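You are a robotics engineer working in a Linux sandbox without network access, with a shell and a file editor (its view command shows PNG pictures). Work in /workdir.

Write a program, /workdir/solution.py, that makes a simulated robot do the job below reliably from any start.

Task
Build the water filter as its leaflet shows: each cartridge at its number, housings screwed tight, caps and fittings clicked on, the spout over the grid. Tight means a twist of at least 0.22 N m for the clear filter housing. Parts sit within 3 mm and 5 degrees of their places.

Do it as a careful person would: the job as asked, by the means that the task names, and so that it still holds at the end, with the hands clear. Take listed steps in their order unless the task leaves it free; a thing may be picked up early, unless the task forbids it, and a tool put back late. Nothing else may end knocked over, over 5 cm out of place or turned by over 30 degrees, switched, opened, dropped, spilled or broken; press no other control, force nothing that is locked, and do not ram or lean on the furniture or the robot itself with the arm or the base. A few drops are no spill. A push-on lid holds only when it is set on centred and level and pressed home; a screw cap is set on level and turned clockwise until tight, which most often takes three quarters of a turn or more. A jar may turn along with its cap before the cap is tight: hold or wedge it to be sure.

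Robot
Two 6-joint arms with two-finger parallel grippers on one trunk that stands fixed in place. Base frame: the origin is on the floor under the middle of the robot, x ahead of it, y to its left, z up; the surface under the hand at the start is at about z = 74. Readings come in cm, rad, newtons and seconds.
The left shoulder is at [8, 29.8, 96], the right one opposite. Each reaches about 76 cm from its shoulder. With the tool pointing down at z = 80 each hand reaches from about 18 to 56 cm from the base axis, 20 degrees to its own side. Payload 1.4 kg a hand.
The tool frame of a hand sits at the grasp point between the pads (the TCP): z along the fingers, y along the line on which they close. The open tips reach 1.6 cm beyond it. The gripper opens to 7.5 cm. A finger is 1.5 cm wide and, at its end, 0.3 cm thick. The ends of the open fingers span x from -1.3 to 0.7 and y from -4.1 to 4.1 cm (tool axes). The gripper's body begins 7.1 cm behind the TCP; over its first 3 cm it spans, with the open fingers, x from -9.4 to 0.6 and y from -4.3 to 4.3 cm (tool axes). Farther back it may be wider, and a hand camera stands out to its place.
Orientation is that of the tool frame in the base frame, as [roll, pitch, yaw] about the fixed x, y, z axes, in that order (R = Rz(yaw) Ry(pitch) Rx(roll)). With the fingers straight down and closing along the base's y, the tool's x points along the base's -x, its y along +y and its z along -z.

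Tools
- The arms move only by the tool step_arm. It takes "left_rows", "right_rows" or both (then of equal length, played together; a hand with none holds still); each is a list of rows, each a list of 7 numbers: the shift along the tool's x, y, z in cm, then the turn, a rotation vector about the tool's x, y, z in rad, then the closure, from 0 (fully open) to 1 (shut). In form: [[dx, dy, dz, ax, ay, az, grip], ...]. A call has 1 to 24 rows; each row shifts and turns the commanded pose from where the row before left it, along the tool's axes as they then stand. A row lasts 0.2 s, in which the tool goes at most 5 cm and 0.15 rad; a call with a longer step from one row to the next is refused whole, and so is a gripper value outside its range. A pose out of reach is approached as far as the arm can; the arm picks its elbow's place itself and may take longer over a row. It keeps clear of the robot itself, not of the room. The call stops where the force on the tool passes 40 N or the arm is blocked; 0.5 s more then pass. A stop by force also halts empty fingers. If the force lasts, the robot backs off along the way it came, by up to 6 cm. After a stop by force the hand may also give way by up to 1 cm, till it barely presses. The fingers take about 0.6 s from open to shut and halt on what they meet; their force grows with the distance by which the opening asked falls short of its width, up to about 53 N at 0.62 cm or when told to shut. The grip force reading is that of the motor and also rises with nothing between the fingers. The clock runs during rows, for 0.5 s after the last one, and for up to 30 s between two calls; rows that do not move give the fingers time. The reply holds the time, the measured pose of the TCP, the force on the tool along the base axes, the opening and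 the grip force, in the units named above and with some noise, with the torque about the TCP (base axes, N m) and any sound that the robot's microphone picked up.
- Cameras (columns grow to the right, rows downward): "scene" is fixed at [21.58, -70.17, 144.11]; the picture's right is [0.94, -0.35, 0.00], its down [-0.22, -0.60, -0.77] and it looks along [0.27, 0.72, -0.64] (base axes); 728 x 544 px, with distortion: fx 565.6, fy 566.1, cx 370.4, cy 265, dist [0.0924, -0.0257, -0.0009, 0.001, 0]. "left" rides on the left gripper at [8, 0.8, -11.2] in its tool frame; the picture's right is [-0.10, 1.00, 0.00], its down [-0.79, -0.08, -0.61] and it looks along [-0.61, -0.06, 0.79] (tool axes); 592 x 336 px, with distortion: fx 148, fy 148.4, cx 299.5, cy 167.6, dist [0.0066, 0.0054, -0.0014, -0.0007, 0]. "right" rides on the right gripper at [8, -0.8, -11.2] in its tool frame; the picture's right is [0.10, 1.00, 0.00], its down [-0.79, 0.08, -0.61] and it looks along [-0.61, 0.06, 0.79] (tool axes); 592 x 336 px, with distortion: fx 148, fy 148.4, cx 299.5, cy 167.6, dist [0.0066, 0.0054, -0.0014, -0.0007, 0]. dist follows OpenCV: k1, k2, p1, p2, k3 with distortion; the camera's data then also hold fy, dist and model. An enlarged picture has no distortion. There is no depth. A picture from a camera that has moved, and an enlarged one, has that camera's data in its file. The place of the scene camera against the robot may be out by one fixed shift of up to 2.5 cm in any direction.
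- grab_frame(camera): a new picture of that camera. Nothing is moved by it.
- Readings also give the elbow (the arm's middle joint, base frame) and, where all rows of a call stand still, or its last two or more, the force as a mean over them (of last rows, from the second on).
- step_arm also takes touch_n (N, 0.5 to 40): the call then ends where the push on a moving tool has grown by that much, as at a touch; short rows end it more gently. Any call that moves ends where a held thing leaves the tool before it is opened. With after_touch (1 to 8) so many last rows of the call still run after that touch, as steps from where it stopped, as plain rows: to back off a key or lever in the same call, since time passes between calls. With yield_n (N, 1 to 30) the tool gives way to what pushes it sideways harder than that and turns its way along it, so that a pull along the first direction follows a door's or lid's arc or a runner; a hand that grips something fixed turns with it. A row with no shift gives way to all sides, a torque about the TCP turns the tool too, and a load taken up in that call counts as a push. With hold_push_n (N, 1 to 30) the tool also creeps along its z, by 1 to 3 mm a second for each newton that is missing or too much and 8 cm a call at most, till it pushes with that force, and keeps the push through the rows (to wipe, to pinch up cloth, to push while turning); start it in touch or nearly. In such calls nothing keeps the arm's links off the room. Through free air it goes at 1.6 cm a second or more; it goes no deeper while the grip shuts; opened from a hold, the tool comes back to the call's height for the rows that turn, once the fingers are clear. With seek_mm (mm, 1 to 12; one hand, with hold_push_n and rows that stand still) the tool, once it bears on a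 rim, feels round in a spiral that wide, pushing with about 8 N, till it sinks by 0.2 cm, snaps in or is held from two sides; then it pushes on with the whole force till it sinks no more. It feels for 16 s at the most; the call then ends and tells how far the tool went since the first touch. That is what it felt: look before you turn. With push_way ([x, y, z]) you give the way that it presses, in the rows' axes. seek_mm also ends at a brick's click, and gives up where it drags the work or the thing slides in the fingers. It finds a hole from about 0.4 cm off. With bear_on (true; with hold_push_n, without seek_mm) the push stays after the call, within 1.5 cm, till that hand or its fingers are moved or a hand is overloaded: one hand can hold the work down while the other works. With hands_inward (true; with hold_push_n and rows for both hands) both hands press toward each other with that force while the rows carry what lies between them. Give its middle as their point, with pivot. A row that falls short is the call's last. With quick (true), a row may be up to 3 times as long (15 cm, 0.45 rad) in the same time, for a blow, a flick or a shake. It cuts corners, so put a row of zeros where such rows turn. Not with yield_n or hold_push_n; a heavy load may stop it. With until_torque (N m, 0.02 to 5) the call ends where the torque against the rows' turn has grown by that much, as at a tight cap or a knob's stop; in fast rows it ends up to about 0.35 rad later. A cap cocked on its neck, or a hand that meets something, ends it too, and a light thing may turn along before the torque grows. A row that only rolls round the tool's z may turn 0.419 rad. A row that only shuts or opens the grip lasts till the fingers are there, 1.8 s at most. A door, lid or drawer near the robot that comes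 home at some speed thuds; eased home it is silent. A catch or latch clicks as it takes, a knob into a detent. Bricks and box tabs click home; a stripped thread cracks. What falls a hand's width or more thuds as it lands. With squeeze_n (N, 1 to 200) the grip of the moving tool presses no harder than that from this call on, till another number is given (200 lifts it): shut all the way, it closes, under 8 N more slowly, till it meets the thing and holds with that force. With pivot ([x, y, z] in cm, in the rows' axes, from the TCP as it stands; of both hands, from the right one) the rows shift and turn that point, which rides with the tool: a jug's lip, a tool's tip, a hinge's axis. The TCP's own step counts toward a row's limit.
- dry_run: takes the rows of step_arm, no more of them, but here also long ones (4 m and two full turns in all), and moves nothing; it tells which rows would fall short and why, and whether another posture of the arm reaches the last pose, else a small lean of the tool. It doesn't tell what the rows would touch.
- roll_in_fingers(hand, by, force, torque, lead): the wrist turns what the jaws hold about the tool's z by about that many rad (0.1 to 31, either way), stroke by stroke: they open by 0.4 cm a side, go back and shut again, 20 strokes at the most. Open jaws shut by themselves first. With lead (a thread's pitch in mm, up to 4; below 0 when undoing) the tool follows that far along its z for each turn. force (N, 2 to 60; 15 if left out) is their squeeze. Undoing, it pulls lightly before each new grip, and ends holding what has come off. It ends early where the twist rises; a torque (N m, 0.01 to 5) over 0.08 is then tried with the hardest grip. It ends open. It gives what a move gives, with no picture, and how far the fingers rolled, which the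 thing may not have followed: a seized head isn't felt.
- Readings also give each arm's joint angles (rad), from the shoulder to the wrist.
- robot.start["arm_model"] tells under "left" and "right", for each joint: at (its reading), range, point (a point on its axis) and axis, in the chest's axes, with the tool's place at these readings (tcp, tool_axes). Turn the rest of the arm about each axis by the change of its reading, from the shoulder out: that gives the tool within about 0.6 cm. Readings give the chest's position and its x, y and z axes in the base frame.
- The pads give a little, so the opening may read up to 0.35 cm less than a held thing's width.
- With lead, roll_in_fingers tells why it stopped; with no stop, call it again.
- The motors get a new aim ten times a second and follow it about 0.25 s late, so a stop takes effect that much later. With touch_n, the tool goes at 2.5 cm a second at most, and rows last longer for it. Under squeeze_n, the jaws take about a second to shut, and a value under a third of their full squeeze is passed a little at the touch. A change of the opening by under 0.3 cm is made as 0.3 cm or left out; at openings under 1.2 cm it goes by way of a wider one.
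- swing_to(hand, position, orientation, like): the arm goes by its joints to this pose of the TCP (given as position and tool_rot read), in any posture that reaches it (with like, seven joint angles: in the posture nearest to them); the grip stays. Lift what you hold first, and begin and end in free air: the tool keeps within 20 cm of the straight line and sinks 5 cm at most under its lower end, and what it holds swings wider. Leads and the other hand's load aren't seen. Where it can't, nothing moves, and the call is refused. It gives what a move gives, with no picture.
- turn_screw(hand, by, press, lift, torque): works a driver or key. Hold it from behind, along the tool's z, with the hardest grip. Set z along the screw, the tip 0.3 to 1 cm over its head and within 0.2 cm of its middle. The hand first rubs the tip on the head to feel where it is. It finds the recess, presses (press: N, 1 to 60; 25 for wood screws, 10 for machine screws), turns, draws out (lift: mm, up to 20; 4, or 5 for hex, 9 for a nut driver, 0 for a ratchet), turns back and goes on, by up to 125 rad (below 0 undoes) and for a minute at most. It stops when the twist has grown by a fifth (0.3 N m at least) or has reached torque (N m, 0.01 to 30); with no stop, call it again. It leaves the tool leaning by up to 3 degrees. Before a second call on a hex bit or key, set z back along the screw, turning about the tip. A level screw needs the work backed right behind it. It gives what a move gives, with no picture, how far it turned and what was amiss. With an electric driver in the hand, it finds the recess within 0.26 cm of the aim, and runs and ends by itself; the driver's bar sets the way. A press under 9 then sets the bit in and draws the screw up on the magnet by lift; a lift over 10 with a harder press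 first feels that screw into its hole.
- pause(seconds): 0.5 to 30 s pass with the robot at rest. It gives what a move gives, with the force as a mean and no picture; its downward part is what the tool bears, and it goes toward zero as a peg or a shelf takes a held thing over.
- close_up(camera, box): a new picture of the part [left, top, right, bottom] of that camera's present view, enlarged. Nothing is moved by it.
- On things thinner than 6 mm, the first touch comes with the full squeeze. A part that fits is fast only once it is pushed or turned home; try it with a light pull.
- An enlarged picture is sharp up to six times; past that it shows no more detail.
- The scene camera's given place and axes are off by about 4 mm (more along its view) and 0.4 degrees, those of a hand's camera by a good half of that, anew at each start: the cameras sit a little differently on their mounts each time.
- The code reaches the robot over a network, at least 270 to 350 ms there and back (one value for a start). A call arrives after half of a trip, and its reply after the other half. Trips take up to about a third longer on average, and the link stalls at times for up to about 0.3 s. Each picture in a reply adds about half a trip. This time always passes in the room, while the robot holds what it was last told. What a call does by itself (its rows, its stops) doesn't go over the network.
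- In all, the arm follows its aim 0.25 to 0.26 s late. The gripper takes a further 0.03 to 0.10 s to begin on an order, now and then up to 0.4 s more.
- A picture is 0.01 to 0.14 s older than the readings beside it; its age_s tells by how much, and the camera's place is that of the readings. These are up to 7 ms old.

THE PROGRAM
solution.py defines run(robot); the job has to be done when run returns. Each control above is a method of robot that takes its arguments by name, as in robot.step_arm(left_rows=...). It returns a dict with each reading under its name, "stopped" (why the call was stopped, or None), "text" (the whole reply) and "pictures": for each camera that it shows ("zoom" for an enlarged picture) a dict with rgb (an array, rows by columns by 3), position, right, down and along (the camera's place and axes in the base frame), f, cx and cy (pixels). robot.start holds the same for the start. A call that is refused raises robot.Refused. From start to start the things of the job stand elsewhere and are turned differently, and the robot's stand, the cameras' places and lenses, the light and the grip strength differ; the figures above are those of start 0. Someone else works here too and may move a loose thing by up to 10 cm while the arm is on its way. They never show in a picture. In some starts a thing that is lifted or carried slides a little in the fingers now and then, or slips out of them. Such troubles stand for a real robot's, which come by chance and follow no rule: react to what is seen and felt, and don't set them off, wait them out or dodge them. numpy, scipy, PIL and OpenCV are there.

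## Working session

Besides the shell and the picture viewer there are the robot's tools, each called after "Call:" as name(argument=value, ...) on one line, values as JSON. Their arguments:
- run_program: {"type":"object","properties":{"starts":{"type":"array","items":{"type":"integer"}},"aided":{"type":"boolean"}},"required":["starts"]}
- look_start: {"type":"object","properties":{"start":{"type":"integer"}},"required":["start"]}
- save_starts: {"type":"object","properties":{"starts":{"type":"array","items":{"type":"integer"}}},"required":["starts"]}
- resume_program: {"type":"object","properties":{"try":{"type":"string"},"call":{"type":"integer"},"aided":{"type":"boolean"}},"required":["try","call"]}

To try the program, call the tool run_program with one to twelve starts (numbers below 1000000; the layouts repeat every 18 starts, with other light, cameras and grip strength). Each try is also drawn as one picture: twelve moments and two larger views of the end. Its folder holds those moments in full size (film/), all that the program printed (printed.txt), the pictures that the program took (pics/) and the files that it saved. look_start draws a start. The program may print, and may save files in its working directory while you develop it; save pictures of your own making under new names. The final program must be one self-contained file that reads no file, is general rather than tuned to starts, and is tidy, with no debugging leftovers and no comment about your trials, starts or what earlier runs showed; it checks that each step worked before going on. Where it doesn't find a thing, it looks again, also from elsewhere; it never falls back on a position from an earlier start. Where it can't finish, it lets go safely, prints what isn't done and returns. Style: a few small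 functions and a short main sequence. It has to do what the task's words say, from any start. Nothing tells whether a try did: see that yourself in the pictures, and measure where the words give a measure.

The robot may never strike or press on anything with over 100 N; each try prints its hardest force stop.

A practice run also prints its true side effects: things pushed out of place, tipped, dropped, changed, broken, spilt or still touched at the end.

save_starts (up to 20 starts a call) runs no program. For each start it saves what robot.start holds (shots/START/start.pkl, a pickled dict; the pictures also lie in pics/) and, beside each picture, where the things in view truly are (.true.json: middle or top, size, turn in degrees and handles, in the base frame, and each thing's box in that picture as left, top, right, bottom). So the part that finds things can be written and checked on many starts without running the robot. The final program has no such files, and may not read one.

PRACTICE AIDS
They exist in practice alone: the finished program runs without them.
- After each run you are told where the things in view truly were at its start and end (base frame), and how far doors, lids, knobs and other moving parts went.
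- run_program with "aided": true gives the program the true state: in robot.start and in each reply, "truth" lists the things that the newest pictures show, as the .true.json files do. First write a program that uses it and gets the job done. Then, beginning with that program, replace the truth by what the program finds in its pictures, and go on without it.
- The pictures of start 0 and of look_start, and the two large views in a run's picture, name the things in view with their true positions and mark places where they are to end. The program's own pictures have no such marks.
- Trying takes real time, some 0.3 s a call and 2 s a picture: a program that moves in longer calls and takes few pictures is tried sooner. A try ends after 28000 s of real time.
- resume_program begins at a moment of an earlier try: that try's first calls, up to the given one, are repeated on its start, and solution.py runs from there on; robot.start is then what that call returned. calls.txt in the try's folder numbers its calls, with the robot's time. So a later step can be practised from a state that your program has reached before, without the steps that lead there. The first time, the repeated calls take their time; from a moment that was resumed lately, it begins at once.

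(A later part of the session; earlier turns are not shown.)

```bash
        with suppress(Setback):
            view, other = sight(bench, camera, part)
            if view and len(view.outline(part.shape, part.frame)[0]) >= 15:
                view.camera = seen @ inv(other) @ view.camera
                views.append(view)
                break
    refine(views, part, arm.tool if arm.part else part.frame, .15, .04)
    arm.update_load()


def misfit(bench, part, step):
    """How far a part is from its seat: sideways, in the height of its foot, and by what angle."""
    twists = log(inv(bench.base.frame @ step.seat @ step.kind.twins) @ part.frame)
    twist = twists[abs(twists[:, 5]).argmin()]
    lean = norm(twist[3:5])
    return norm(twist[:2]), abs(twist[2]) + lean * step.kind.high[0], max(lean, abs(twist[5]) * (len(twists) < 3))


def is_seated(bench, part, step):
    """Whether a part is down on its seat, though maybe not yet fast."""
    return np.less(misfit(bench, part, step), (.35, step.proud + .05, .35)).all()


def is_home(bench, part, step):
    say('  misfit', np.array(misfit(bench, part, step)) * (10, 10, 57.3))  # dev
    return np.less(misfit(bench, part, step), (.25, .22, .07)).all()
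E
rm src/j_handling.py; cat > src/k_handling.py <<'E'
# ---------------------------------------------------------------- handling

def approach(bench, part, hold):
    """Brings the open fingers round a part."""
    arm = hold.arm
    bench.use(arm)
    arm.grip(hold.width + SLACK)
    bench.move(backed(part.frame @ hold.grasp))
    glance(bench, part)
    for _ in range(3):
        arm.line(part.frame @ hold.grasp, touch_n=18)
        if arm.miss(part.frame @ hold.grasp) < .22:
            break
    say('   at', log(inv(part.frame @ hold.grasp) @ arm.tool)[:3] * 10, (arm.reply['stopped'] or '')[:70])  # dev
    if arm.miss(part.frame @ hold.grasp) > .7:
        raise Setback('the fingers did not get round it')


def grasp(arm, part, width, squeeze=200):
    arm.grip(0, min(squeeze, 30) if part.shape is RING else squeeze)
    say('   grasp', arm.opening, width)  # dev
    if not max(width - .45, width / 2) < arm.opening < width + .4:
        part.sure = False
        raise Setback('the fingers did not close on it')
    arm.part, arm.width, arm.origin = part, width, arm.tool
    arm.update_load()


def let_go(arm):
    """Opens the fingers and backs them off."""
    arm.update_part()
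    wanted = min(arm.opening + SLACK, FULL_OPENING)
    arm.part = None
    arm.grip(wanted)
    if arm.opening < wanted - .4:
        arm.line(raised(arm.tool, 1.5), .3, touch_n=12)
        arm.grip(wanted)
    arm.line(backed(arm.tool), touch_n=18)


def put_down(bench, tool):
    """Sets the load down with the tool at about this pose."""
    arm, part = bench.arm, bench.arm.part
    bench.move(raised(tool, 2.5), .8)
    arm.line(raised(tool, -.5), .3, touch_n=9)
    let_go(arm)
    part.sure = False


def best_turn(bench, frame, lift, inertia):
    """The turn of the load at this pose that is easiest for the arm."""
    arm = bench.arm
    frames = frame @ arm.part.shape.twins
    tools = frames @ inv(arm.load)
    costs = tool_costs(arm, tools, arm.width - .4, bench.obstacles(arm.part), lift)
    return frames[cheapest(costs + inertia * norm(arm.solve(tools) - arm.joints, axis=1))]


def line_up(bench, place, height):
    """Brings the load upright and centred to a height over a place on the base."""
    arm, part = bench.arm, bench.arm.part
    for attempt, rise in enumerate((2, 0) * 4):
        goal = best_turn(bench, bench.base.frame @ place, height + 2, 2 if attempt else .2)
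        tool = raised(goal, height + rise) @ inv(arm.load)
        if arm.miss(raised(tool, (arm.tool - tool)[2, 3])) > 1.5:
            bench.move(tool, .8)
        elif arm.line(tool, .35, touch_n=16):
            raise Setback('it has met something')
        local = inv(bench.base.frame) @ goal
        observe(bench, part)
        off = log(inv(raised(bench.base.frame @ local, height)) @ part.frame)
        say('   off', rise, off[:3] * 10, np.degrees(off[3:]).round(1), 'c', arm.robot.n)  # dev
        askew = max(norm(off[3:5]) / 2, abs(off[5]) * (len(part.shape.twins) < 3))
        if rise == 0 and max(norm(off[:2]) / .3, abs(off[2]) / .3, askew / .022) < 1 + attempt / 8:
            return arm.centre((bench.base.frame @ local)[:3, 3])
    raise Setback('it can\'t be lined up')


def set_on(bench, place, step):
    """Lines the load up over a place on the base and lowers it; tells whether it got down there."""
    arm, part = bench.arm, bench.arm.part
    for height in step.heights:
        line_up(bench, place, height)
    if step.kind is RING:
        return True
    arm.update_part()
    arm.line(raised(arm.tool, (bench.base.frame @ place - part.frame)[2, 3] - .3), .3, touch_n=10)
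    for feel in (False, True):
        if feel:
            arm.seek()
        observe(bench, part)
        off = log(inv(bench.base.frame @ place) @ part.frame)
        say('   down', off[:3] * 10, np.degrees(off[3:]).round(1), arm.reply[arm.name + '_ft_force'], 'c', arm.robot.n)  # dev
        if off[2] < step.proud - step.drop:
            return True
    arm.line(raised(arm.tool, step.heights[-1] + 1))
    return False


def carry(bench, part, step, whim):
    """Takes a part to its seat, where it ends held; or to a station, from where it can be taken better."""
    obstacles, place = bench.obstacles(part), raised(step.seat, step.drop)
    hold, station = plan_carry(bench.arms, part, bench.base.frame @ place, step.heights[0] + 2, obstacles,
                               lambda: stations(part.shape, bench.base.frame, obstacles), whim)
    approach(bench, part, hold)
    grasp(hold.arm, part, hold.width)
    if hold.arm.line(raised(hold.arm.tool, 3), touch_n=18):
        raise Setback('it did not come free')
    glance(bench, part)
    if station is not None and (abs(inv(bench.base.frame) @ station)[:2, 3] > (8.6, 13)).any():
        return put_down(bench, best_turn(bench, station, 3, .2) @ inv(hold.arm.load))
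    place = place if station is None else inv(bench.base.frame) @ station
    if not any(set_on(bench, place, step) for _ in range(3)):
        raise Setback('it does not go in')
    if station is not None:
        let_go(hold.arm)
        observe(bench, part)


def click(bench, part, step):
    """Turns a part on its seat the right way and presses it home."""
    if not bench.arm.part:
        hold = plan_hold(bench.arms, part, bench.obstacles(part))
        approach(bench, part, hold)
        grasp(hold.arm, part, hold.width)
        observe(bench, part)
    arm = bench.arm
    askew = log(inv(bench.base.frame @ step.seat) @ part.frame)[5]
    if len(part.shape.twins) == 1 and abs(askew) > .025:
        arm.line(part.frame @ spin('z', -askew) @ inv(arm.load), .3, touch_n=15)
    if arm.push(30) < 20:
        raise Setback('it was not pressed home')


def screw(bench, part):
    """Screws a housing on, stroke by stroke, until it bears well over the twist asked for."""
    if bench.arm.part:
        let_go(bench.arm)
        observe(bench, part)
    part.frame = level(part.frame, part.frame[2, 3])
    hold, angle = plan_stroke(bench.arms, part, bench.obstacles(part))
    arm, turns = hold.arm, spin('z', np.linspace(0, -angle, 13)) @ hold.grasp
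    say('  stroke', arm.name, np.degrees(angle), 'lean', np.degrees(np.arccos(-hold.grasp[2, 2])), hold.grasp[2, 3])  # dev
    approach(bench, part, hold)
    for _ in range(int(24 / angle) + 2):
        grasp(arm, part, hold.width, 25)
        stopped = arm.follow(arm.solve(part.frame @ turns[1:]), .7, until_torque=.3, **arm.bearing(5))
        torque = arm.twist(part.frame, .09) if stopped else 0
        say('   turned', (stopped or '')[:80], torque, arm.reply[arm.name + '_ft_force'], 'c', arm.robot.n)  # dev
        if torque > .4:
            return
        arm.part, reached = None, np.argmin([arm.miss(tool) for tool in part.frame @ turns])
        arm.grip(hold.width + SLACK)
        arm.follow(arm.solve(part.frame @ turns[reached::-1]))
        glance(bench, part)
        part.frame = level(part.frame, part.frame[2, 3])
        if arm.miss(part.frame @ hold.grasp) > .3:
            arm.line(part.frame @ hold.grasp, touch_n=18)
    raise Setback('it does not get tight')
E
cat > src/l_main.py <<'E'
# ---------------------------------------------------------------- the sequence

def choose_part(bench, step, attempt):
    """The loose part to use for a step, seen from close by."""
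    seat, ghosts = (bench.base.frame @ step.seat)[:3, 3], []
    for _ in range(4):
        parts = sorted((part for part in bench.loose if part.shape is step.kind), key=lambda p: norm(p.frame[:3, 3] - seat))
        part = parts[0 if norm(parts[0].frame[:3, 3] - seat) < 6 else attempt % len(parts)]
        if part.sure or inspect(bench, part):
            return part
        bench.take_stock(ghosts)
        ghosts.append(part)
    raise Setback('it is not found')


def fit_part(bench, part, step, attempt):
    """Brings a part to its seat, makes it fast and checks it."""
    for _ in range(5):
        if bench.arm.part or (step.fastening and is_seated(bench, part, step)):
            break
        if not (part.sure or inspect(bench, part)):
            raise Setback('it is not where it was left')
        carry(bench, part, step, attempt / 2)
    else:
        raise Setback('it does not get to its seat')
    if step.fastening == 'click':
        click(bench, part, step)
    if step.fastening == 'screw':
        screw(bench, part)
    let_go(bench.arm)
    part.frame = raised(part.frame, (bench.base.frame @ step.seat - part.frame)[2, 3])
    observe(bench, part)
    if not is_home(bench, part, step):
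        raise Setback('it does not sit right')


def recover(bench, step):
    """Gets the hand empty and clear after a setback."""
    arm, part = bench.arm, bench.arm.part
    arm.update_part()
    if part and arm.opening < max(arm.width - .6, arm.width / 2):
        arm.part, part.sure = None, False
    if arm.part and not is_seated(bench, part, step):
        with suppress(Setback):
            put_down(bench, arm.origin)
    with suppress(Setback):
        let_go(arm)
    with suppress(Setback):
        bench.move(arm.parked)
        bench.track_base()


def do_step(bench, step):
    """Does a step, trying again after setbacks; tells whether it is done."""
    for attempt in range(7):
        say('==', STEPS.index(step), step.kind.name, attempt, 'c', bench.arm.robot.n, 't', bench.arm.robot.t); checkpoint(bench, step, attempt)  # dev
        try:
            part = choose_part(bench, step, attempt)
            fit_part(bench, part, step, attempt)
            bench.attach(part, step.seat)
            return True
        except (Setback, bench.arm.robot.Refused) as trouble:
            print(f'{step.kind.name}: {trouble}')
            say('!! SETBACK', trouble, 'c', bench.arm.robot.n)  # dev
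            recover(bench, step)
    return False


def run(robot):
    robot = Logged(robot)  # dev
    bench, left = Bench(robot), list(STEPS)
    try:
        bench.set_up() if not resumed(bench, left) else 0  # dev
        # final: bench.set_up()
        while left and do_step(bench, left[0]):
            left.pop(0)
        bench.move(bench.arm.parked)
    except (Setback, robot.Refused) as trouble:
        print(trouble)
    print('Not done: ' + ', '.join(step.kind.name for step in left) if left else 'The water filter is built.')
E
python - <<'E'
def sub(p,a,b):
    p='/workdir/src/'+p;t=open(p).read();assert a in t,(p,a);open(p,'w').write(t.replace(a,b))
sub('a_geometry.py',"from copy import copy\n","from contextlib import suppress\nfrom copy import copy\n")
sub('e_arm.py',"        self.load = None\n","        self.part = self.load = self.width = self.origin = None  # what it holds, how, and where it took it\n")
sub('e_arm.py','''    def centre(self, point, goal, within=.06):
        """Brings a point that rides with the tool over a goal, by the two joints with the least friction."""
        joints = np.eye(6)[[0, 2]]
        for _ in range(8):
            here = apply(self.tool, [point])[0]
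            if norm((goal - here)[:2]) < within:
                break
            slopes = (apply(self.place(self.joints + 1e-3 * joints), [point])[:, 0] - here).T / 1e-3
''','''    def update_part(self):
        """Moves the held part's pose along with the tool."""
        if self.part:
            self.part.frame = self.tool @ self.load

    def update_load(self):
        """Takes from the held part's pose how it sits in the fingers."""
        if self.part:
            self.load = inv(self.tool) @ self.part.frame

    def centre(self, goal):
        """Brings the load's foot over a point, by the two joints with the least friction."""
        joints = np.eye(6)[[0, 2]]
        for attempt in range(8):
            here = (self.tool @ self.load)[:3, 3]
            if norm((goal - here)[:2]) < .05 + attempt / 100:
                break
            slopes = ((self.place(self.joints + 1e-3 * joints) @ self.load)[:, :3, 3] - here).T / 1e-3
''')
sub('e_arm.py',"TABLE_VIEW =","SCENE_VIEW = [0, 0, 728, 544]\nTABLE_VIEW =")
sub('h_planning.py',"""        if arm.load:
            gap = np.minimum(gap, gaps(apply(tools @ arm.load.frame, arm.load.shape.skin), .3, bodies))""","""        if arm.part:
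            gap = np.minimum(gap, gaps(apply(tools @ arm.load, arm.part.shape.skin), .3, bodies))""")
p='/workdir/dev/build.py';t=open(p).read()
t=t.replace("    if harness: t+=","    if not harness:\n        import re;t=re.sub(r'(?m)^.*# dev\\n','',t).replace('# final: ','')\n    if harness: t+=")
open(p,'w').write(t)
p='/workdir/dev/harness.py';t=open(p).read();t=t[:t.index("def begin(")]
t=t.replace("KEEP=True;","KEEP=False;RESUME=None;STOP=99;")
t=t.replace("if k.isupper() and type(v).__name__ in('Shape','Kind')}","if k.isupper() and type(v).__name__ in('Shape','Kind') and k!='_'}")
t+='''def checkpoint(bench,step,attempt):
    bench.base.shape.__dict__.pop('grid',None) if bench.base.shape is not BASE else 0
    save(f'state{bench.arm.robot.n}.pkl',(bench,bench.arm.robot.n,STEPS.index(step)))
    if STEPS.index(step)>=STOP: raise SystemExit
def resumed(bench,left):
    if not RESUME: return False
    robot=bench.arm.robot;old,robot.n,i=load('/workdir/runs/'+RESUME,robot);bench.__dict__.update(old.__dict__);del left[:i];return True
'''
open(p,'w').write(t)
E
cd dev; cat > p1.py <<'E'
exec(open('/workdir/dev/dv.py').read())
import sol
def quiet(*a): LOG.append(' '.join(str(np.round(x,0).astype(int)) if isinstance(x,(float,np.floating)) else str(x) for x in a))
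sol.say=quiet
ONLY=os.environ.get('ONLY','')
for s in map(int,sys.argv[1:]):
    S=survey(s);bench=Bench.__new__(Bench);bench.arms=S['arms'];b=S['base'];bench.base=Body(BASE,b);bench.stock=list(STOCK)
    bench.loose=[Part(x.shape,x.frame) for x in load(f'/workdir/dev/found{s}.pkl')[1:]];line=[];t=time.process_time()
    for step in STEPS:
        kind=step.kind;seat=b@step.seat
        part=min([x for x in bench.loose if x.shape is kind],key=lambda x:norm(x.frame[:3,3]-seat[:3,3]));txt=''
        if ONLY in kind.name:
          for hop in range(5):
            ob=bench.obstacles(part)
            try: h,st=plan_carry(bench.arms,part,raised(seat,step.drop),step.heights[0]+2,ob,lambda:stations(kind,b,ob),0)
            except Setback: txt+='NONE';break
            w=LOG[-1].split();txt+=f'{w[1][0]}{w[2]}({w[-2]},{w[-1]})'
            if st is None: break
            part.frame=st;txt+='^' if st[2,3]>77 else ''
          part.frame=seat
          if kind is HOUSING:
            try: h,a=plan_stroke(bench.arms,part,bench.obstacles(part));txt+=f'/{np.degrees(a):.0f}'
            except Setback: txt+='/NONE'
          line.append(kind.name[:3]+':'+txt)
        part.frame=seat;bench.attach(part,step.seat)
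    print(s,f'{time.process_time()-t:.0f}s',' '.join(line),flush=True)
E
(timeout 560 python p1.py 0 1 2 > /tmp/a1.txt 2>&1 & timeout 560 python p1.py 9 15 16 > /tmp/a2.txt 2>&1; wait); cat /tmp/a1.txt /tmp/a2.txt
```

```text
0 15s rin:r6(35,35) rin:r6(21,21) rin:r5(13,14) whi:l3(21,21) bla:l4(28,28) ora:l4(35,35) cap:l6(21,21) cap:l8(21,21) cap:l6(33,35) hou:l8(15,15)l3(27,63)/135 hou:l4(35,35)/120 hou:l5(50,49)/120 dis:l6(30,28) gri:r6(15,14) elb:r18(6,2)r11(27,63)^r4(0,0) kno:r4(8,7) spo:l13(55,42)^l4(42,42)
1 16s rin:r6(17,14) rin:r7(1,0) rin:r6(7,7) whi:l3(21,21) bla:l3(28,28) ora:r3(14,14) cap:l6(13,14) cap:r6(14,14) cap:r7(28,28) hou:l8(15,15)l3(20,70)/135 hou:l4(42,42)/120 hou:l4(49,49)/150 dis:r7(28,28) gri:r5(1,0) elb:r16(2,6)r10(34,56)^r3(7,7) kno:r3(2,0) spo:r14(39,56)^l5(35,35)
2 16s rin:r6(47,49) rin:r5(34,35) rin:r5(34,28) whi:l4(28,28) bla:l4(35,35) ora:l4(42,42) cap:l12(1,0)l5(28,28) cap:l7(36,35) cap:l13(1,0)l6(42,42) hou:l4(35,35)/120 hou:l10(36,36)l4(13,77)/105 hou:l10(43,43)l4(20,70)/105 dis:l13(1,0)l6(28,28) gri:r7(36,35) elb:l20(3,6)l14(27,63)^l5(28,28) kno:r4(21,21) spo:l15(53,56)^l5(56,56)
9 18s rin:r4(14,14) rin:r4(0,0) rin:r4(1,0) whi:l2(7,7) bla:l3(14,14) ora:l3(22,21) cap:l4(7,7) cap:l4(14,14) cap:l6(22,21) hou:l4(6,84)/150 hou:l9(43,43)l3(20,70)/135 hou:l6(5,84)/150 dis:r9(20,21) gri:NONE elb:NONE kno:r2(7,7) spo:l13(38,63)^l4(35,35)
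15 25s rin:r7(42,42) rin:NONE rin:NONE whi:l4(29,28) bla:l4(35,35) ora:l4(42,42) cap:l5(27,28) cap:l5(35,35) cap:l7(41,42) hou:l7(163,70)/120 hou:l10(30,29)l4(13,77)/90 hou:l10(1,91)/105 dis:r7(37,35) gri:r7(35,35) elb:l12(48,42)r4(7,7) kno:r3(28,28) spo:r17(6,1)l11(48,42)^l5(42,42)
16 14s rin:r8(48,49) rin:r8(40,42) rin:r6(46,42) whi:l3(21,21) bla:l4(28,28) ora:l4(34,35) cap:l6(19,21) cap:l9(14,14) cap:l12(2,0)l6(35,35) hou:l12(43,43)l4(27,63)/120 hou:l4(35,35)/105 hou:l6(5,84)/90 dis:l8(28,28) gri:r10(0,0)l5(0,0) elb:l11(48,35)l3(21,21) kno:r4(35,35) spo:r13(22,63)^l5(14,14)
```

```bash
cd /workdir && wc -l src/*.py && cat dev/build.py && ls dev
```

```text
  140 src/a_geometry.py
  141 src/b_shapes.py
  116 src/c_parts.py
  145 src/d_vision.py
  241 src/e_arm.py
   84 src/f_finding.py
  105 src/g_calibration.py
  186 src/h_planning.py
   57 src/i_job.py
  160 src/j_bench.py
  159 src/k_handling.py
   80 src/l_main.py
 1614 total
import glob,sys
def build(extra=None,path='/workdir/dev/sol.py',harness=True):
    t='\n\n'.join(open(f).read().strip('\n')+'\n' for f in sorted(glob.glob('/workdir/src/?_*.py')))
    if not harness:
        import re;t=re.sub(r'(?m)^.*# dev\n','',t).replace('# final: ','')
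    if harness: t+='\n\n'+open('/workdir/dev/harness.py').read()
    if extra: t+='\n\n'+open(extra).read()
    import os
    open(path+str(os.getpid()),'w').write(t);os.replace(path+str(os.getpid()),path)
if __name__=='__main__':
    build()
    if len(sys.argv)>1: build(None if sys.argv[1]=='final' else sys.argv[1],'/workdir/solution.py',sys.argv[1]!='final')
__pycache__
b1.py
build.py
cal.pkl
cal2.pkl
dv.py
eng0.py
f1.py
f2.py
f5.sh
found0.pkl
found1.pkl
found10.pkl
found11.pkl
found12.pkl
found13.pkl
found14.pkl
found15.pkl
found16.pkl
found17.pkl
found2.pkl
found3.pkl
found4.pkl
found5.pkl
found6.pkl
found7.pkl
found8.pkl
found9.pkl
gauge.pkl
geo.py
harness.py
kin.py
p1.py
p2.py
sheet.py
show.py
sol.py
src_ctx4
x1.py
x2.py
x3.py
x4.py
x5.py
x6.py
x7.py
x8.py
x9.py
xlib.py
```

```bash
cd /workdir && cat src/a_*.py src/b_*.py src/c_*.py
```

```text
"""Builds the water filter of the leaflet with two arms. Lengths are in cm, poses are 4 x 4 matrices."""
from contextlib import suppress
from copy import copy
from functools import cache, cached_property

import cv2
import numpy as np
from numpy.linalg import inv, norm
from scipy import ndimage
from scipy.optimize import least_squares
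from scipy.spatial import ConvexHull
from scipy.spatial.transform import Rotation

cv2.setNumThreads(1)
RANDOM = np.random.default_rng(0)
PI = np.pi
UP = np.array([0., 0., 1.])
TABLE = 74.0


class Setback(Exception):
    """A step did not work; it may be tried again."""


# ---------------------------------------------------------------- poses

def pose(shift=(0, 0, 0), turn=(0, 0, 0)):
    """The pose, or array of poses, with this shift and rotation vector."""
    shift, turn = np.broadcast_arrays(np.asarray(shift, float), np.asarray(turn, float))
    out = np.zeros(shift.shape[:-1] + (4, 4))
    out[..., :3, :3] = Rotation.from_rotvec(turn.reshape(-1, 3).copy()).as_matrix().reshape(shift.shape + (3,))
    out[..., :3, 3] = shift
    out[..., 3, 3] = 1
    return out


def spin(axis, angle):
    return pose(turn=np.multiply.outer(angle, np.eye(3)['xyz'.index(axis)]))


def exp(twist):
    return pose(twist[..., :3], twist[..., 3:])


def log(frame):
    turn = Rotation.from_matrix(frame[..., :3, :3].reshape(-1, 3, 3)).as_rotvec()
    return np.concatenate([frame[..., :3, 3], turn.reshape(frame.shape[:-2] + (3,))], -1)


def apply(frame, points):
    return np.asarray(points, float) @ np.swapaxes(frame[..., :3, :3], -1, -2) + frame[..., None, :3, 3]


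def unit(vectors):
    return vectors / (norm(vectors, axis=-1, keepdims=True) + 1e-12)


def circle(count):
    return np.arange(count) * 2 * PI / count


def raised(frames, height):
    return pose(np.multiply.outer(height, UP)) @ frames


def level(frame, height):
    """The frame set upright at this height."""
    return pose((*frame[:2, 3], height), (0, 0, np.arctan2(frame[1, 0], frame[0, 0])))


def doubt(frame, shift, turn):
    """Columns: the small motions of these sizes along and about the axes of frame, as twists."""
    axes, origin = frame[:3, :3], frame[:3, 3]
    twists = np.block([[axes, np.cross(origin, axes.T).T], [np.zeros((3, 3)), axes]])
    return twists * np.r_[np.broadcast_to(shift, 3), np.broadcast_to(turn, 3)]


def climb(score, frames, spread, rounds=6, brood=60):
    """Improves each frame by ever smaller random motions; gives frames and scores, best first."""
    for level in range(rounds):
        twists = RANDOM.normal(size=(len(frames), brood, spread.shape[-1])) @ np.swapaxes(spread, -1, -2)
        twists[:, 0] = 0
        trials = frames[:, None] @ exp(twists * .7 ** level)
        scores = score(trials.reshape(-1, 4, 4)).reshape(len(frames), brood)
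        frames = trials[np.arange(len(frames)), scores.argmax(1)]
    order = np.argsort(-scores.max(1))
    return frames[order], scores.max(1)[order]


# ---------------------------------------------------------------- kinematics

LOW = np.array([-2.58, -1.536, .30, -1.536, -1.536, -2.059])
HIGH = np.array([2.58, 2.059, 3.054, 1.536, 1.536, 2.059])


def links(side, joints):
    """Frames of the six links and of the tool; side is 1 for the left arm, -1 for the right."""
    q = np.moveaxis(np.asarray(joints, float), -1, 0)
    chain = [((6, 30 * side, 96), 'z', q[0]), ((2, 0, 0), 'y', q[1]), ((0, 0, 26.4), 'y', q[2] - PI / 2),
             ((24.5, 0, 6), 'y', q[3]), ((7.4, 0, 0), 'z', -q[4]), ((0, 0, 0), 'x', q[5]),
             ((16.63, 0, -4.4), 'y', PI / 2)]
    frames = [np.eye(4)]
    for shift, axis, angle in chain:
        frames.append(frames[-1] @ pose(shift, np.multiply.outer(angle, np.eye(3)['xyz'.index(axis)])))
    return frames[1:]


def forward(side, joints):
    return links(side, joints)[-1]


def inverse(side, tool):
    """The joint angles for these tool poses; out of reach they lie beyond the joints' ranges."""
    x, y, z, place = (tool[..., :3, i] for i in range(4))
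    wrist = place - 16.63 * z - 4.4 * x - (6, 30 * side, 96)
    yaw = np.arctan2(wrist[..., 1], wrist[..., 0])
    cos, sin = np.cos(yaw), np.sin(yaw)
    across = [v[..., 1] * cos - v[..., 0] * sin for v in (x, y, z)]
    pitch = np.arctan2(-z[..., 2], z[..., 0] * cos + z[..., 1] * sin)
    out = np.hypot(wrist[..., 0], wrist[..., 1]) - 2 - 7.4 * np.cos(pitch)
    up = wrist[..., 2] + 7.4 * np.sin(pitch)
    upper, fore = 26.4, np.hypot(24.5, 6)
    bend = np.arccos(np.clip((out ** 2 + up ** 2 - upper ** 2 - fore ** 2) / (2 * upper * fore), -1, 1))
    shoulder = np.arctan2(out, up) - np.arctan2(fore * np.sin(bend), upper + fore * np.cos(bend))
    elbow = bend + np.arctan2(6, 24.5)
    return np.stack([yaw, shoulder, elbow, pitch - shoulder - elbow + PI / 2,
                     -np.arcsin(np.clip(across[2], -1, 1)), np.arctan2(across[0], across[1])], -1)


def sag(side, joints):
    """How far the joints give under the arm's weight."""
    frames = links(side, joints)
    masses = [(1, (0, 0, 13), 1.2), (2, (12, 0, 4), .9), (3, (4, 0, 0), .4), (5, (6, 0, 0), 1.)]
    give = np.zeros(6)
    for joint, axis, softness in ((1, (0, 1, 0), .0007), (2, (0, 1, 0), .0031), (3, (0, 1, 0), .0052),
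                                  (4, (0, 0, -1), .017)):
        moment = sum(mass * (apply(frames[link], [at])[0] - frames[joint][:3, 3])
                     for link, at, mass in masses if link >= joint)
        give[joint] = softness * np.cross(moment, -.098 * UP) @ frames[joint][:3, :3] @ axis
    return give
# ---------------------------------------------------------------- shapes

def hull(points):
    """The face planes of a convex hull, and samples of its edges: point, direction and both normals."""
    body = ConvexHull(points)
    planes, samples = body.equations, []
    for face, neighbours in enumerate(body.neighbors):
        for corner, other in enumerate(neighbours):
            if face < other and planes[face, :3] @ planes[other, :3] < 1 - 1e-6:
                a, b = points[np.delete(body.simplices[face], corner)]
                count = max(1, round(norm(b - a) / .25))
                samples += [(a + (b - a) * t, unit(b - a), planes[face, :3], planes[other, :3])
                            for t in (np.arange(count) + .5) / count]
    return np.unique(planes.round(5), axis=0), np.array(samples)


class Solid:
    """A convex piece of a shape, maybe with a convex hollow. With along, only edges that run that way show."""

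    def __init__(self, colour, points, hollow=None, along=None):
        self.colour, self.points = colour, points
        self.planes, self.edges = hull(points)
        self.hollow = np.array([[0, 0, 1, 1e3]])
        if hollow is not None:
            walls, rims = hull(hollow)
            self.hollow = walls[norm(walls[:, None] - self.planes, axis=2).min(1) > 1e-3]
            rims = rims[(rims[:, 2] * rims[:, 3]).sum(1) < .85]
            rims[:, 3] = -rims[:, 2]
            self.edges = np.vstack([self.edges, rims])
        if along is not None:
            self.edges = self.edges[abs(self.edges[:, 1] @ unit(np.asarray(along))) > .3]

    def moved(self, frame):
        solid = copy(self)
        solid.points, solid.edges = apply(frame, self.points), self.edges @ frame[:3, :3].T
        solid.edges[:, 0] += frame[:3, 3]
        solid.planes, solid.hollow = self.planes @ inv(frame), self.hollow @ inv(frame)
        return solid

    def holds(self, points, margin):
        depth = [(points @ planes[:, :3].T + planes[:, 3]).max(-1) for planes in (self.planes, self.hollow)]
        return (depth[0] < margin) & (depth[1] > -margin)


def lathe(*profile, at=(0, 0, 0), sides=36):
    """Points of the body of revolution with this profile of (radius, height)."""
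    return np.array([(r * np.cos(a), r * np.sin(a), z) for r, z in profile for a in circle(sides)]) + at


def block(length, width, bottom, top, at=(0, 0, 0)):
    return np.array([(i * length / 2, j * width / 2, z) for i in (-1, 1) for j in (-1, 1) for z in (bottom, top)]) + at


def bent_tube(colour, centre, bend, radius, angles):
    """Solids of a tube that runs round the z axis of the frame centre."""
    section = apply(pose((bend, 0, 0), (PI / 2, 0, 0)), lathe((radius, 0), sides=12))
    cuts = apply(centre @ spin('z', angles), section)
    solids = [Solid(colour, np.vstack(pair)) for pair in zip(cuts, cuts[1:])]
    for solid, a, b in zip(solids, cuts, cuts[1:]):
        solid.edges = solid.edges[abs(solid.edges[:, 1] @ unit(b.mean(0) - a.mean(0))) > .9]
    return solids


class Shape:
    """A rigid body made of solids: what it hides, its outline from a viewpoint and how far points are from it."""

    def __init__(self, *solids):
        self.solids = solids
        self.edges = np.vstack([solid.edges for solid in solids])
        self.points = np.vstack([solid.points for solid in solids])
        self.low, self.high = self.points.min(0), self.points.max(0)
        self.middle = (self.low + self.high) / 2
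        self.radius = norm(self.points - self.middle, axis=1).max()
        groups = [planes for s in solids if s.colour != 'clear' for planes in (s.planes, s.hollow)]
        self.planes = np.vstack(groups).astype(np.float32)
        self.firsts = np.cumsum([0] + [len(planes) for planes in groups[:-1]])

    def hides(self, points, eye, margin):
        rays = eye - points
        reach = np.clip(((self.middle - points) * rays).sum(1) / (rays ** 2).sum(1), 0, 1)
        hidden = norm(points + reach[:, None] * rays - self.middle, axis=1) < self.radius + max(margin, 0)
        if hidden.any():
            grown = np.repeat(np.resize([margin, -margin], len(self.firsts)), np.diff([*self.firsts, len(self.planes)]))
            slope = self.planes[:, :3] @ rays[hidden].T.astype(np.float32) + np.float32(1e-9)
            cross = ((grown - self.planes[:, 3])[:, None] - self.planes[:, :3] @ points[hidden].T).astype(np.float32)
            cross /= np.where(slope == 0, 1, slope)
            enter = np.maximum(np.maximum.reduceat(np.where(slope < 0, cross, 0), self.firsts), 0)
            leave = np.minimum(np.minimum.reduceat(np.where(slope > 0, cross, 1), self.firsts), 1)
            through_hollow = (enter[1::2] <= enter[::2]) & (leave[1::2] >= leave[::2])
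            hidden[hidden] = ((enter[::2] < leave[::2]) & ~through_hollow).any(0)
        return hidden

    def outline(self, eye):
        """Points and directions of the edges that show from a viewpoint where nothing hides them."""
        points, ways, one, two = self.edges.transpose(1, 0, 2)
        facing = ((eye - points) * one).sum(1), ((eye - points) * two).sum(1)
        shows = (facing[0] * facing[1] < 0) | (((one * two).sum(1) < .6) & (facing[0] > 0))
        return points[shows], ways[shows]

    @cached_property
    def grid(self):
        """Cell size, and for each cell the number of its solid (0 for none) and the distance to the shape."""
        cell = max(.1, (self.high - self.low).prod() ** (1 / 3) / 90)
        owner = np.zeros(np.rint((self.high - self.low) / cell).astype(int) + 1, np.uint8)
        for number, solid in enumerate(self.solids, 1):
            first, last = (np.rint((f(solid.points, 0) - self.low) / cell).astype(int) for f in (np.min, np.max))
            for layer in range(first[2], last[2] + 1):
                index = np.mgrid[first[0]:last[0] + 1, first[1]:last[1] + 1, layer:layer + 1].reshape(3, -1).T
                owner[tuple(index[solid.holds(self.low + index * cell, cell / 2)].T)] = number
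        return cell, owner, (ndimage.distance_transform_edt(owner == 0) * cell).astype(np.float32)

    def distance(self, points):
        cell, _, distances = self.grid
        inside = np.clip(points, self.low, self.high)
        index = np.rint((inside - self.low) / cell).astype(int)
        return np.hypot(distances[index[..., 0], index[..., 1], index[..., 2]], norm(points - inside, axis=-1))

    @cached_property
    def skin(self):
        """Points spread evenly over the shape's edges."""
        points = self.edges[:, 0]
        chosen, far = [0], norm(points - points[0], axis=1)
        while len(chosen) < 90 and far.max() > .5:
            chosen.append(far.argmax())
            far = np.minimum(far, norm(points - points[chosen[-1]], axis=1))
        return points[chosen]


class Body:
    """A shape at a pose."""

    def __init__(self, shape, frame):
        self.shape, self.frame = shape, frame

    @property
    def middle(self):
        return apply(self.frame, [self.shape.middle])[0]

    def hides(self, points, eye, margin):
        local = apply(inv(self.frame), np.vstack([eye, points]))
        return self.shape.hides(local[1:], local[0], margin)
# ---------------------------------------------------------------- the things of the job

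COLOURS = {  # tints and how much they vary
    'red': [(1.05, -.08, -.5), (.25, .13, .5)], 'orange': [(.7, -.38, -.3), (.15, .12, .4)],
    'blue': [(-.33, .53, -.35), (.2, .16, .5)], 'wood': [(.43, -.19, -.28), (.09, .07, .3)],
    'white': [(.155, .045, .25), (.06, .055, .33)], 'steel': [(.145, .08, .15), (.07, .06, .6)],
    'grey': [(.12, .115, -.35), (.06, .055, .3)], 'black': [(.13, .09, -1.1), (.1, .08, .45)]}
BASE_HEIGHT = 3.3
NECKS = [(4.2, 8.8, 0), (4.2, 0, 0), (4.2, -8.8, 0)]
SPOUT_STUB, KNOB_STUB, ELBOW_STUB = (-4.4, 10.2, 0), (-4.4, -5.2, 0), (-4.4, -10.4, 0)
DISH_FRAME = (-4.4, 3, 0)
FINGER_SECTIONS = np.array([(1.45, -.52, .25), (.25, -1.35, .49), (-1.35, -2.87, .83), (-3.15, -4.94, 1.56),
                            (-5.2, -8.97, 2.42), (-6.6, -9.1, 2.3)])  # height, back edge and thickness


def base_shape():
    corner = lathe((.47, -BASE_HEIGHT), (.47, -.47), (.41, -.24), (.24, -.06), (0, 0), sides=12)
    solids = [Solid('white', np.vstack([corner + (.1 + x, y, 0) for x in (-8.13, 8.13) for y in (-12.53, 12.53)])),
              Solid('white', block(6.2, 9.2, 0, .38, DISH_FRAME), block(5.7, 8.7, 0, .38, DISH_FRAME))]
    solids[0].edges = solids[0].edges[solids[0].edges[:, 0, 2] > .6 - BASE_HEIGHT]
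    for at in NECKS:
        solids += [Solid('grey', lathe((2.38, 0), (2.38, 1.52), at=at), lathe((2.02, 0), (2.02, 1.52), at=at)),
                   Solid('grey', lathe((.6, 0), (.6, 2.5), (.4, 3), at=at, sides=24))]
    for at in (SPOUT_STUB, KNOB_STUB, ELBOW_STUB):
        solids.append(Solid('grey', lathe((.58, 0), (.58, 1.08), (.44, 1.38), at=at, sides=24)))
    return Shape(*solids)


def finger_solids(side, opening=0.):
    cuts = [[(x, side * (opening / 2 + y), z) for x in (back, .63) for y in (0, thick)]
            for z, back, thick in FINGER_SECTIONS]
    return [Solid('black', np.vstack(pair), along=UP) for pair in zip(cuts, cuts[1:])]


BASE = base_shape()
FINGERS = {side: Shape(*finger_solids(side)) for side in (-1, 1)}
OPEN_JAWS = Shape(*finger_solids(-1, 7.5)[:4], *finger_solids(1, 7.5)[:4])
PALM = Shape(Solid('black', block(9.6, 9.6, -9.6, -5.6, (-4.1, 0, 0))))
TRUNK = Body(Shape(Solid('black', block(20, 68, 70, 85.7, (6.5, 0, 0))),
                   *(Solid('black', lathe((5.6, 85), (5.6, 99.4), at=(6, y, 0), sides=12)) for y in (-30, 30))), pose())
LIMBS = {1: Shape(Solid('white', block(9, 9, -5, 31))), 2: Shape(Solid('white', block(34, 9, -4, 10, (12, 0, 0)))),
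         3: Shape(Solid('black', block(14, 8, -4, 8, (4, 0, 0)))),
         6: Shape(Solid('black', block(7, 7, -17, -9, (-4.4, 0, 0))), Solid('black', block(12, 4, -14.5, -10.5, (5, 0, 0))))}


class Kind(Shape):
    """A kind of loose thing; its frame is at the middle of its foot, with z up as it is built in.

    rests: how it may lie on the table; wobble: how far it may lean from that; fold: the turns about z that leave it
    the same.
    """

    def __init__(self, name, solids, rests=(pose(),), wobble=.01, fold=24):
        super().__init__(*solids)
        self.name, self.colour, self.rests, self.wobble = name, solids[0].colour, np.array(rests), wobble
        self.twins = spin('z', circle(fold))

    @cached_property
    def probes(self):
        """Points in the solids of the thing's own colour, and points a little outside its shape."""
        points = RANDOM.uniform(self.low - 1.3, self.high + 1.3, (6000, 3))
        inside = np.any([solid.holds(points, .02) for solid in self.solids if solid.colour == self.colour], 0)
        return points[inside][:60], points[abs(self.distance(points) - 1) < .3][:60]

    def likeness(self, tints):
        middle, spread = np.float32(COLOURS[self.colour])
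        return np.exp(-(((tints - middle) / spread) ** 2).sum(-1) / 2)

    def resembles(self, colour):
        return colour in COLOURS and self.likeness(COLOURS[colour][0]) > .1

    def apart(self, one, others):
        """How far poses of the thing are from one pose."""
        marks = [(0, 0, 0), (0, 0, self.high[2] + self.high[0]), (0, self.low[1] * (len(self.twins) < 3), 0)]
        return norm(apply(one @ self.twins[:2], marks) - apply(others, marks)[..., None, :, :], axis=-1).max(-1).min(-1)


def lying(height, middle, roll=0., slope=0.):
    """The pose of a thing on its side, with this point of its axis at this height."""
    return pose((0, 0, height)) @ spin('y', PI / 2 + slope) @ pose((0, 0, -middle), (0, 0, roll))


def cartridge(colour):
    return Kind(f'{colour} cartridge', [Solid(colour, lathe((1.9, 0), (1.9, 9.38), (1.7, 9.6))),
                                        Solid('grey', lathe((.67, 9.6), (.67, 10.08), (.55, 10.3), sides=24))],
                [pose(), lying(1.9, 4.7)])


RING = Kind('ring', [Solid('red', lathe((2.95, .1), (2.95, .39)), lathe((2.44, .1), (2.44, .39))),
                     Solid('red', lathe((2.95, .39), (2.85, .5)), lathe((2.44, .39), (2.54, .5)))],
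            [pose((0, 0, z)) for z in (0, 1.8)], .12)
CARTRIDGES = [cartridge(colour) for colour in ('white', 'black', 'orange')]
CAP = Kind('cap', [Solid('blue', lathe((1.5, 0), (1.5, 1.17), (1.3, 1.38)))], [pose(), lying(1.5, .69)])
KNOB = Kind('knob', [Solid('black', lathe((1.5, 0), (1.5, 2.05), (1.2, 2.4)))], [pose(), lying(1.5, 1.2)])
HOUSING = Kind('housing', [Solid('blue', lathe((2.88, 0), (2.88, 1.73)), lathe((2.47, 0), (2.47, 1.73))),
                           Solid('blue', lathe((2.88, 9.05), (2.88, 10.6)), lathe((2.6, 9.05), (2.6, 10.6))),
                           Solid('clear', lathe((2.8, .1), (2.8, 11), (2.04, 11.6)))], [pose(), lying(2.88, 5.8)])
DISH = Kind('dish', [Solid('grey', block(5.55, 8.5, 0, 1.58), block(5.11, 8.06, .24, 1.58))], fold=2)
GRID = Kind('grid', [*[Solid('steel', block(.26, 7.7, 0, 2.3, (x, 0, 0))) for x in (-2.22, 2.22)],
                     *[Solid('steel', block(4.7, .7, 2.15, 2.3, (0, 1.167 * y, 0))) for y in range(-3, 4)]], fold=2)
ELBOW = Kind('elbow', [Solid('grey', lathe((1.1, 0), (1.1, 2.66), (.79, 3.05)), lathe((.62, 0), (.62, 1.4))),
                       Solid('grey', apply(pose((0, 0, 2.12), (PI / 2, 0, 0)),
                                           lathe((.67, .8), (.67, 2.04), (.57, 2.34), sides=24)))],
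             [pose(), lying(1.1, 1.5, .23), lying(1.1, 1.5, PI - .23)], .04, 1)
SPOUT = Kind('spout', [Solid('steel', lathe((1.63, 0), (1.63, 2.55), (.65, 3.3)), lathe((.62, 0), (.62, 1.4))),
                       Solid('steel', lathe((.48, 3.3), (.48, 9.05), sides=18), along=UP),
                       *bent_tube('steel', pose((0, -3.53, 9.05), (0, PI / 2, 0)), 3.53, .48,
                                  np.linspace(PI / 2, 3 * PI / 2, 9))],
             [pose((0, 0, 1.2)), *[lying(z, 6, roll) for z in (1.3, 2.2) for roll in (0, PI)]], .12, 1)
RING_RACK = Kind('ring rack', [Solid('wood', block(7.7, 23.8, 0, 1)), Solid('wood', block(2, 23.8, 1, 1.77))], fold=2)
SPOUT_RACK = Kind('spout rack', [Solid('wood', block(6, 11.6, 0, 1.2)),
                                 Solid('wood', lathe((.55, 1.2), (.55, 2.6), at=(0, 2.1, 0), sides=12))], fold=1)
LEAFLET = Kind('leaflet', [Solid('white', apply(spin('y', .41), block(.3, 43, 0, 30)))], fold=1)
LEAFLET.probes = [apply(spin('y', .41), points) for points in (
    [(0, y, z) for y in np.linspace(-21, 21, 15) for z in (.5, 3, 6, 10)],
    [(0, y, z) for y in (-23, 23) for z in range(1, 11)] + [(-1.5, y, -.6) for y in range(-20, 21, 2)])]
```

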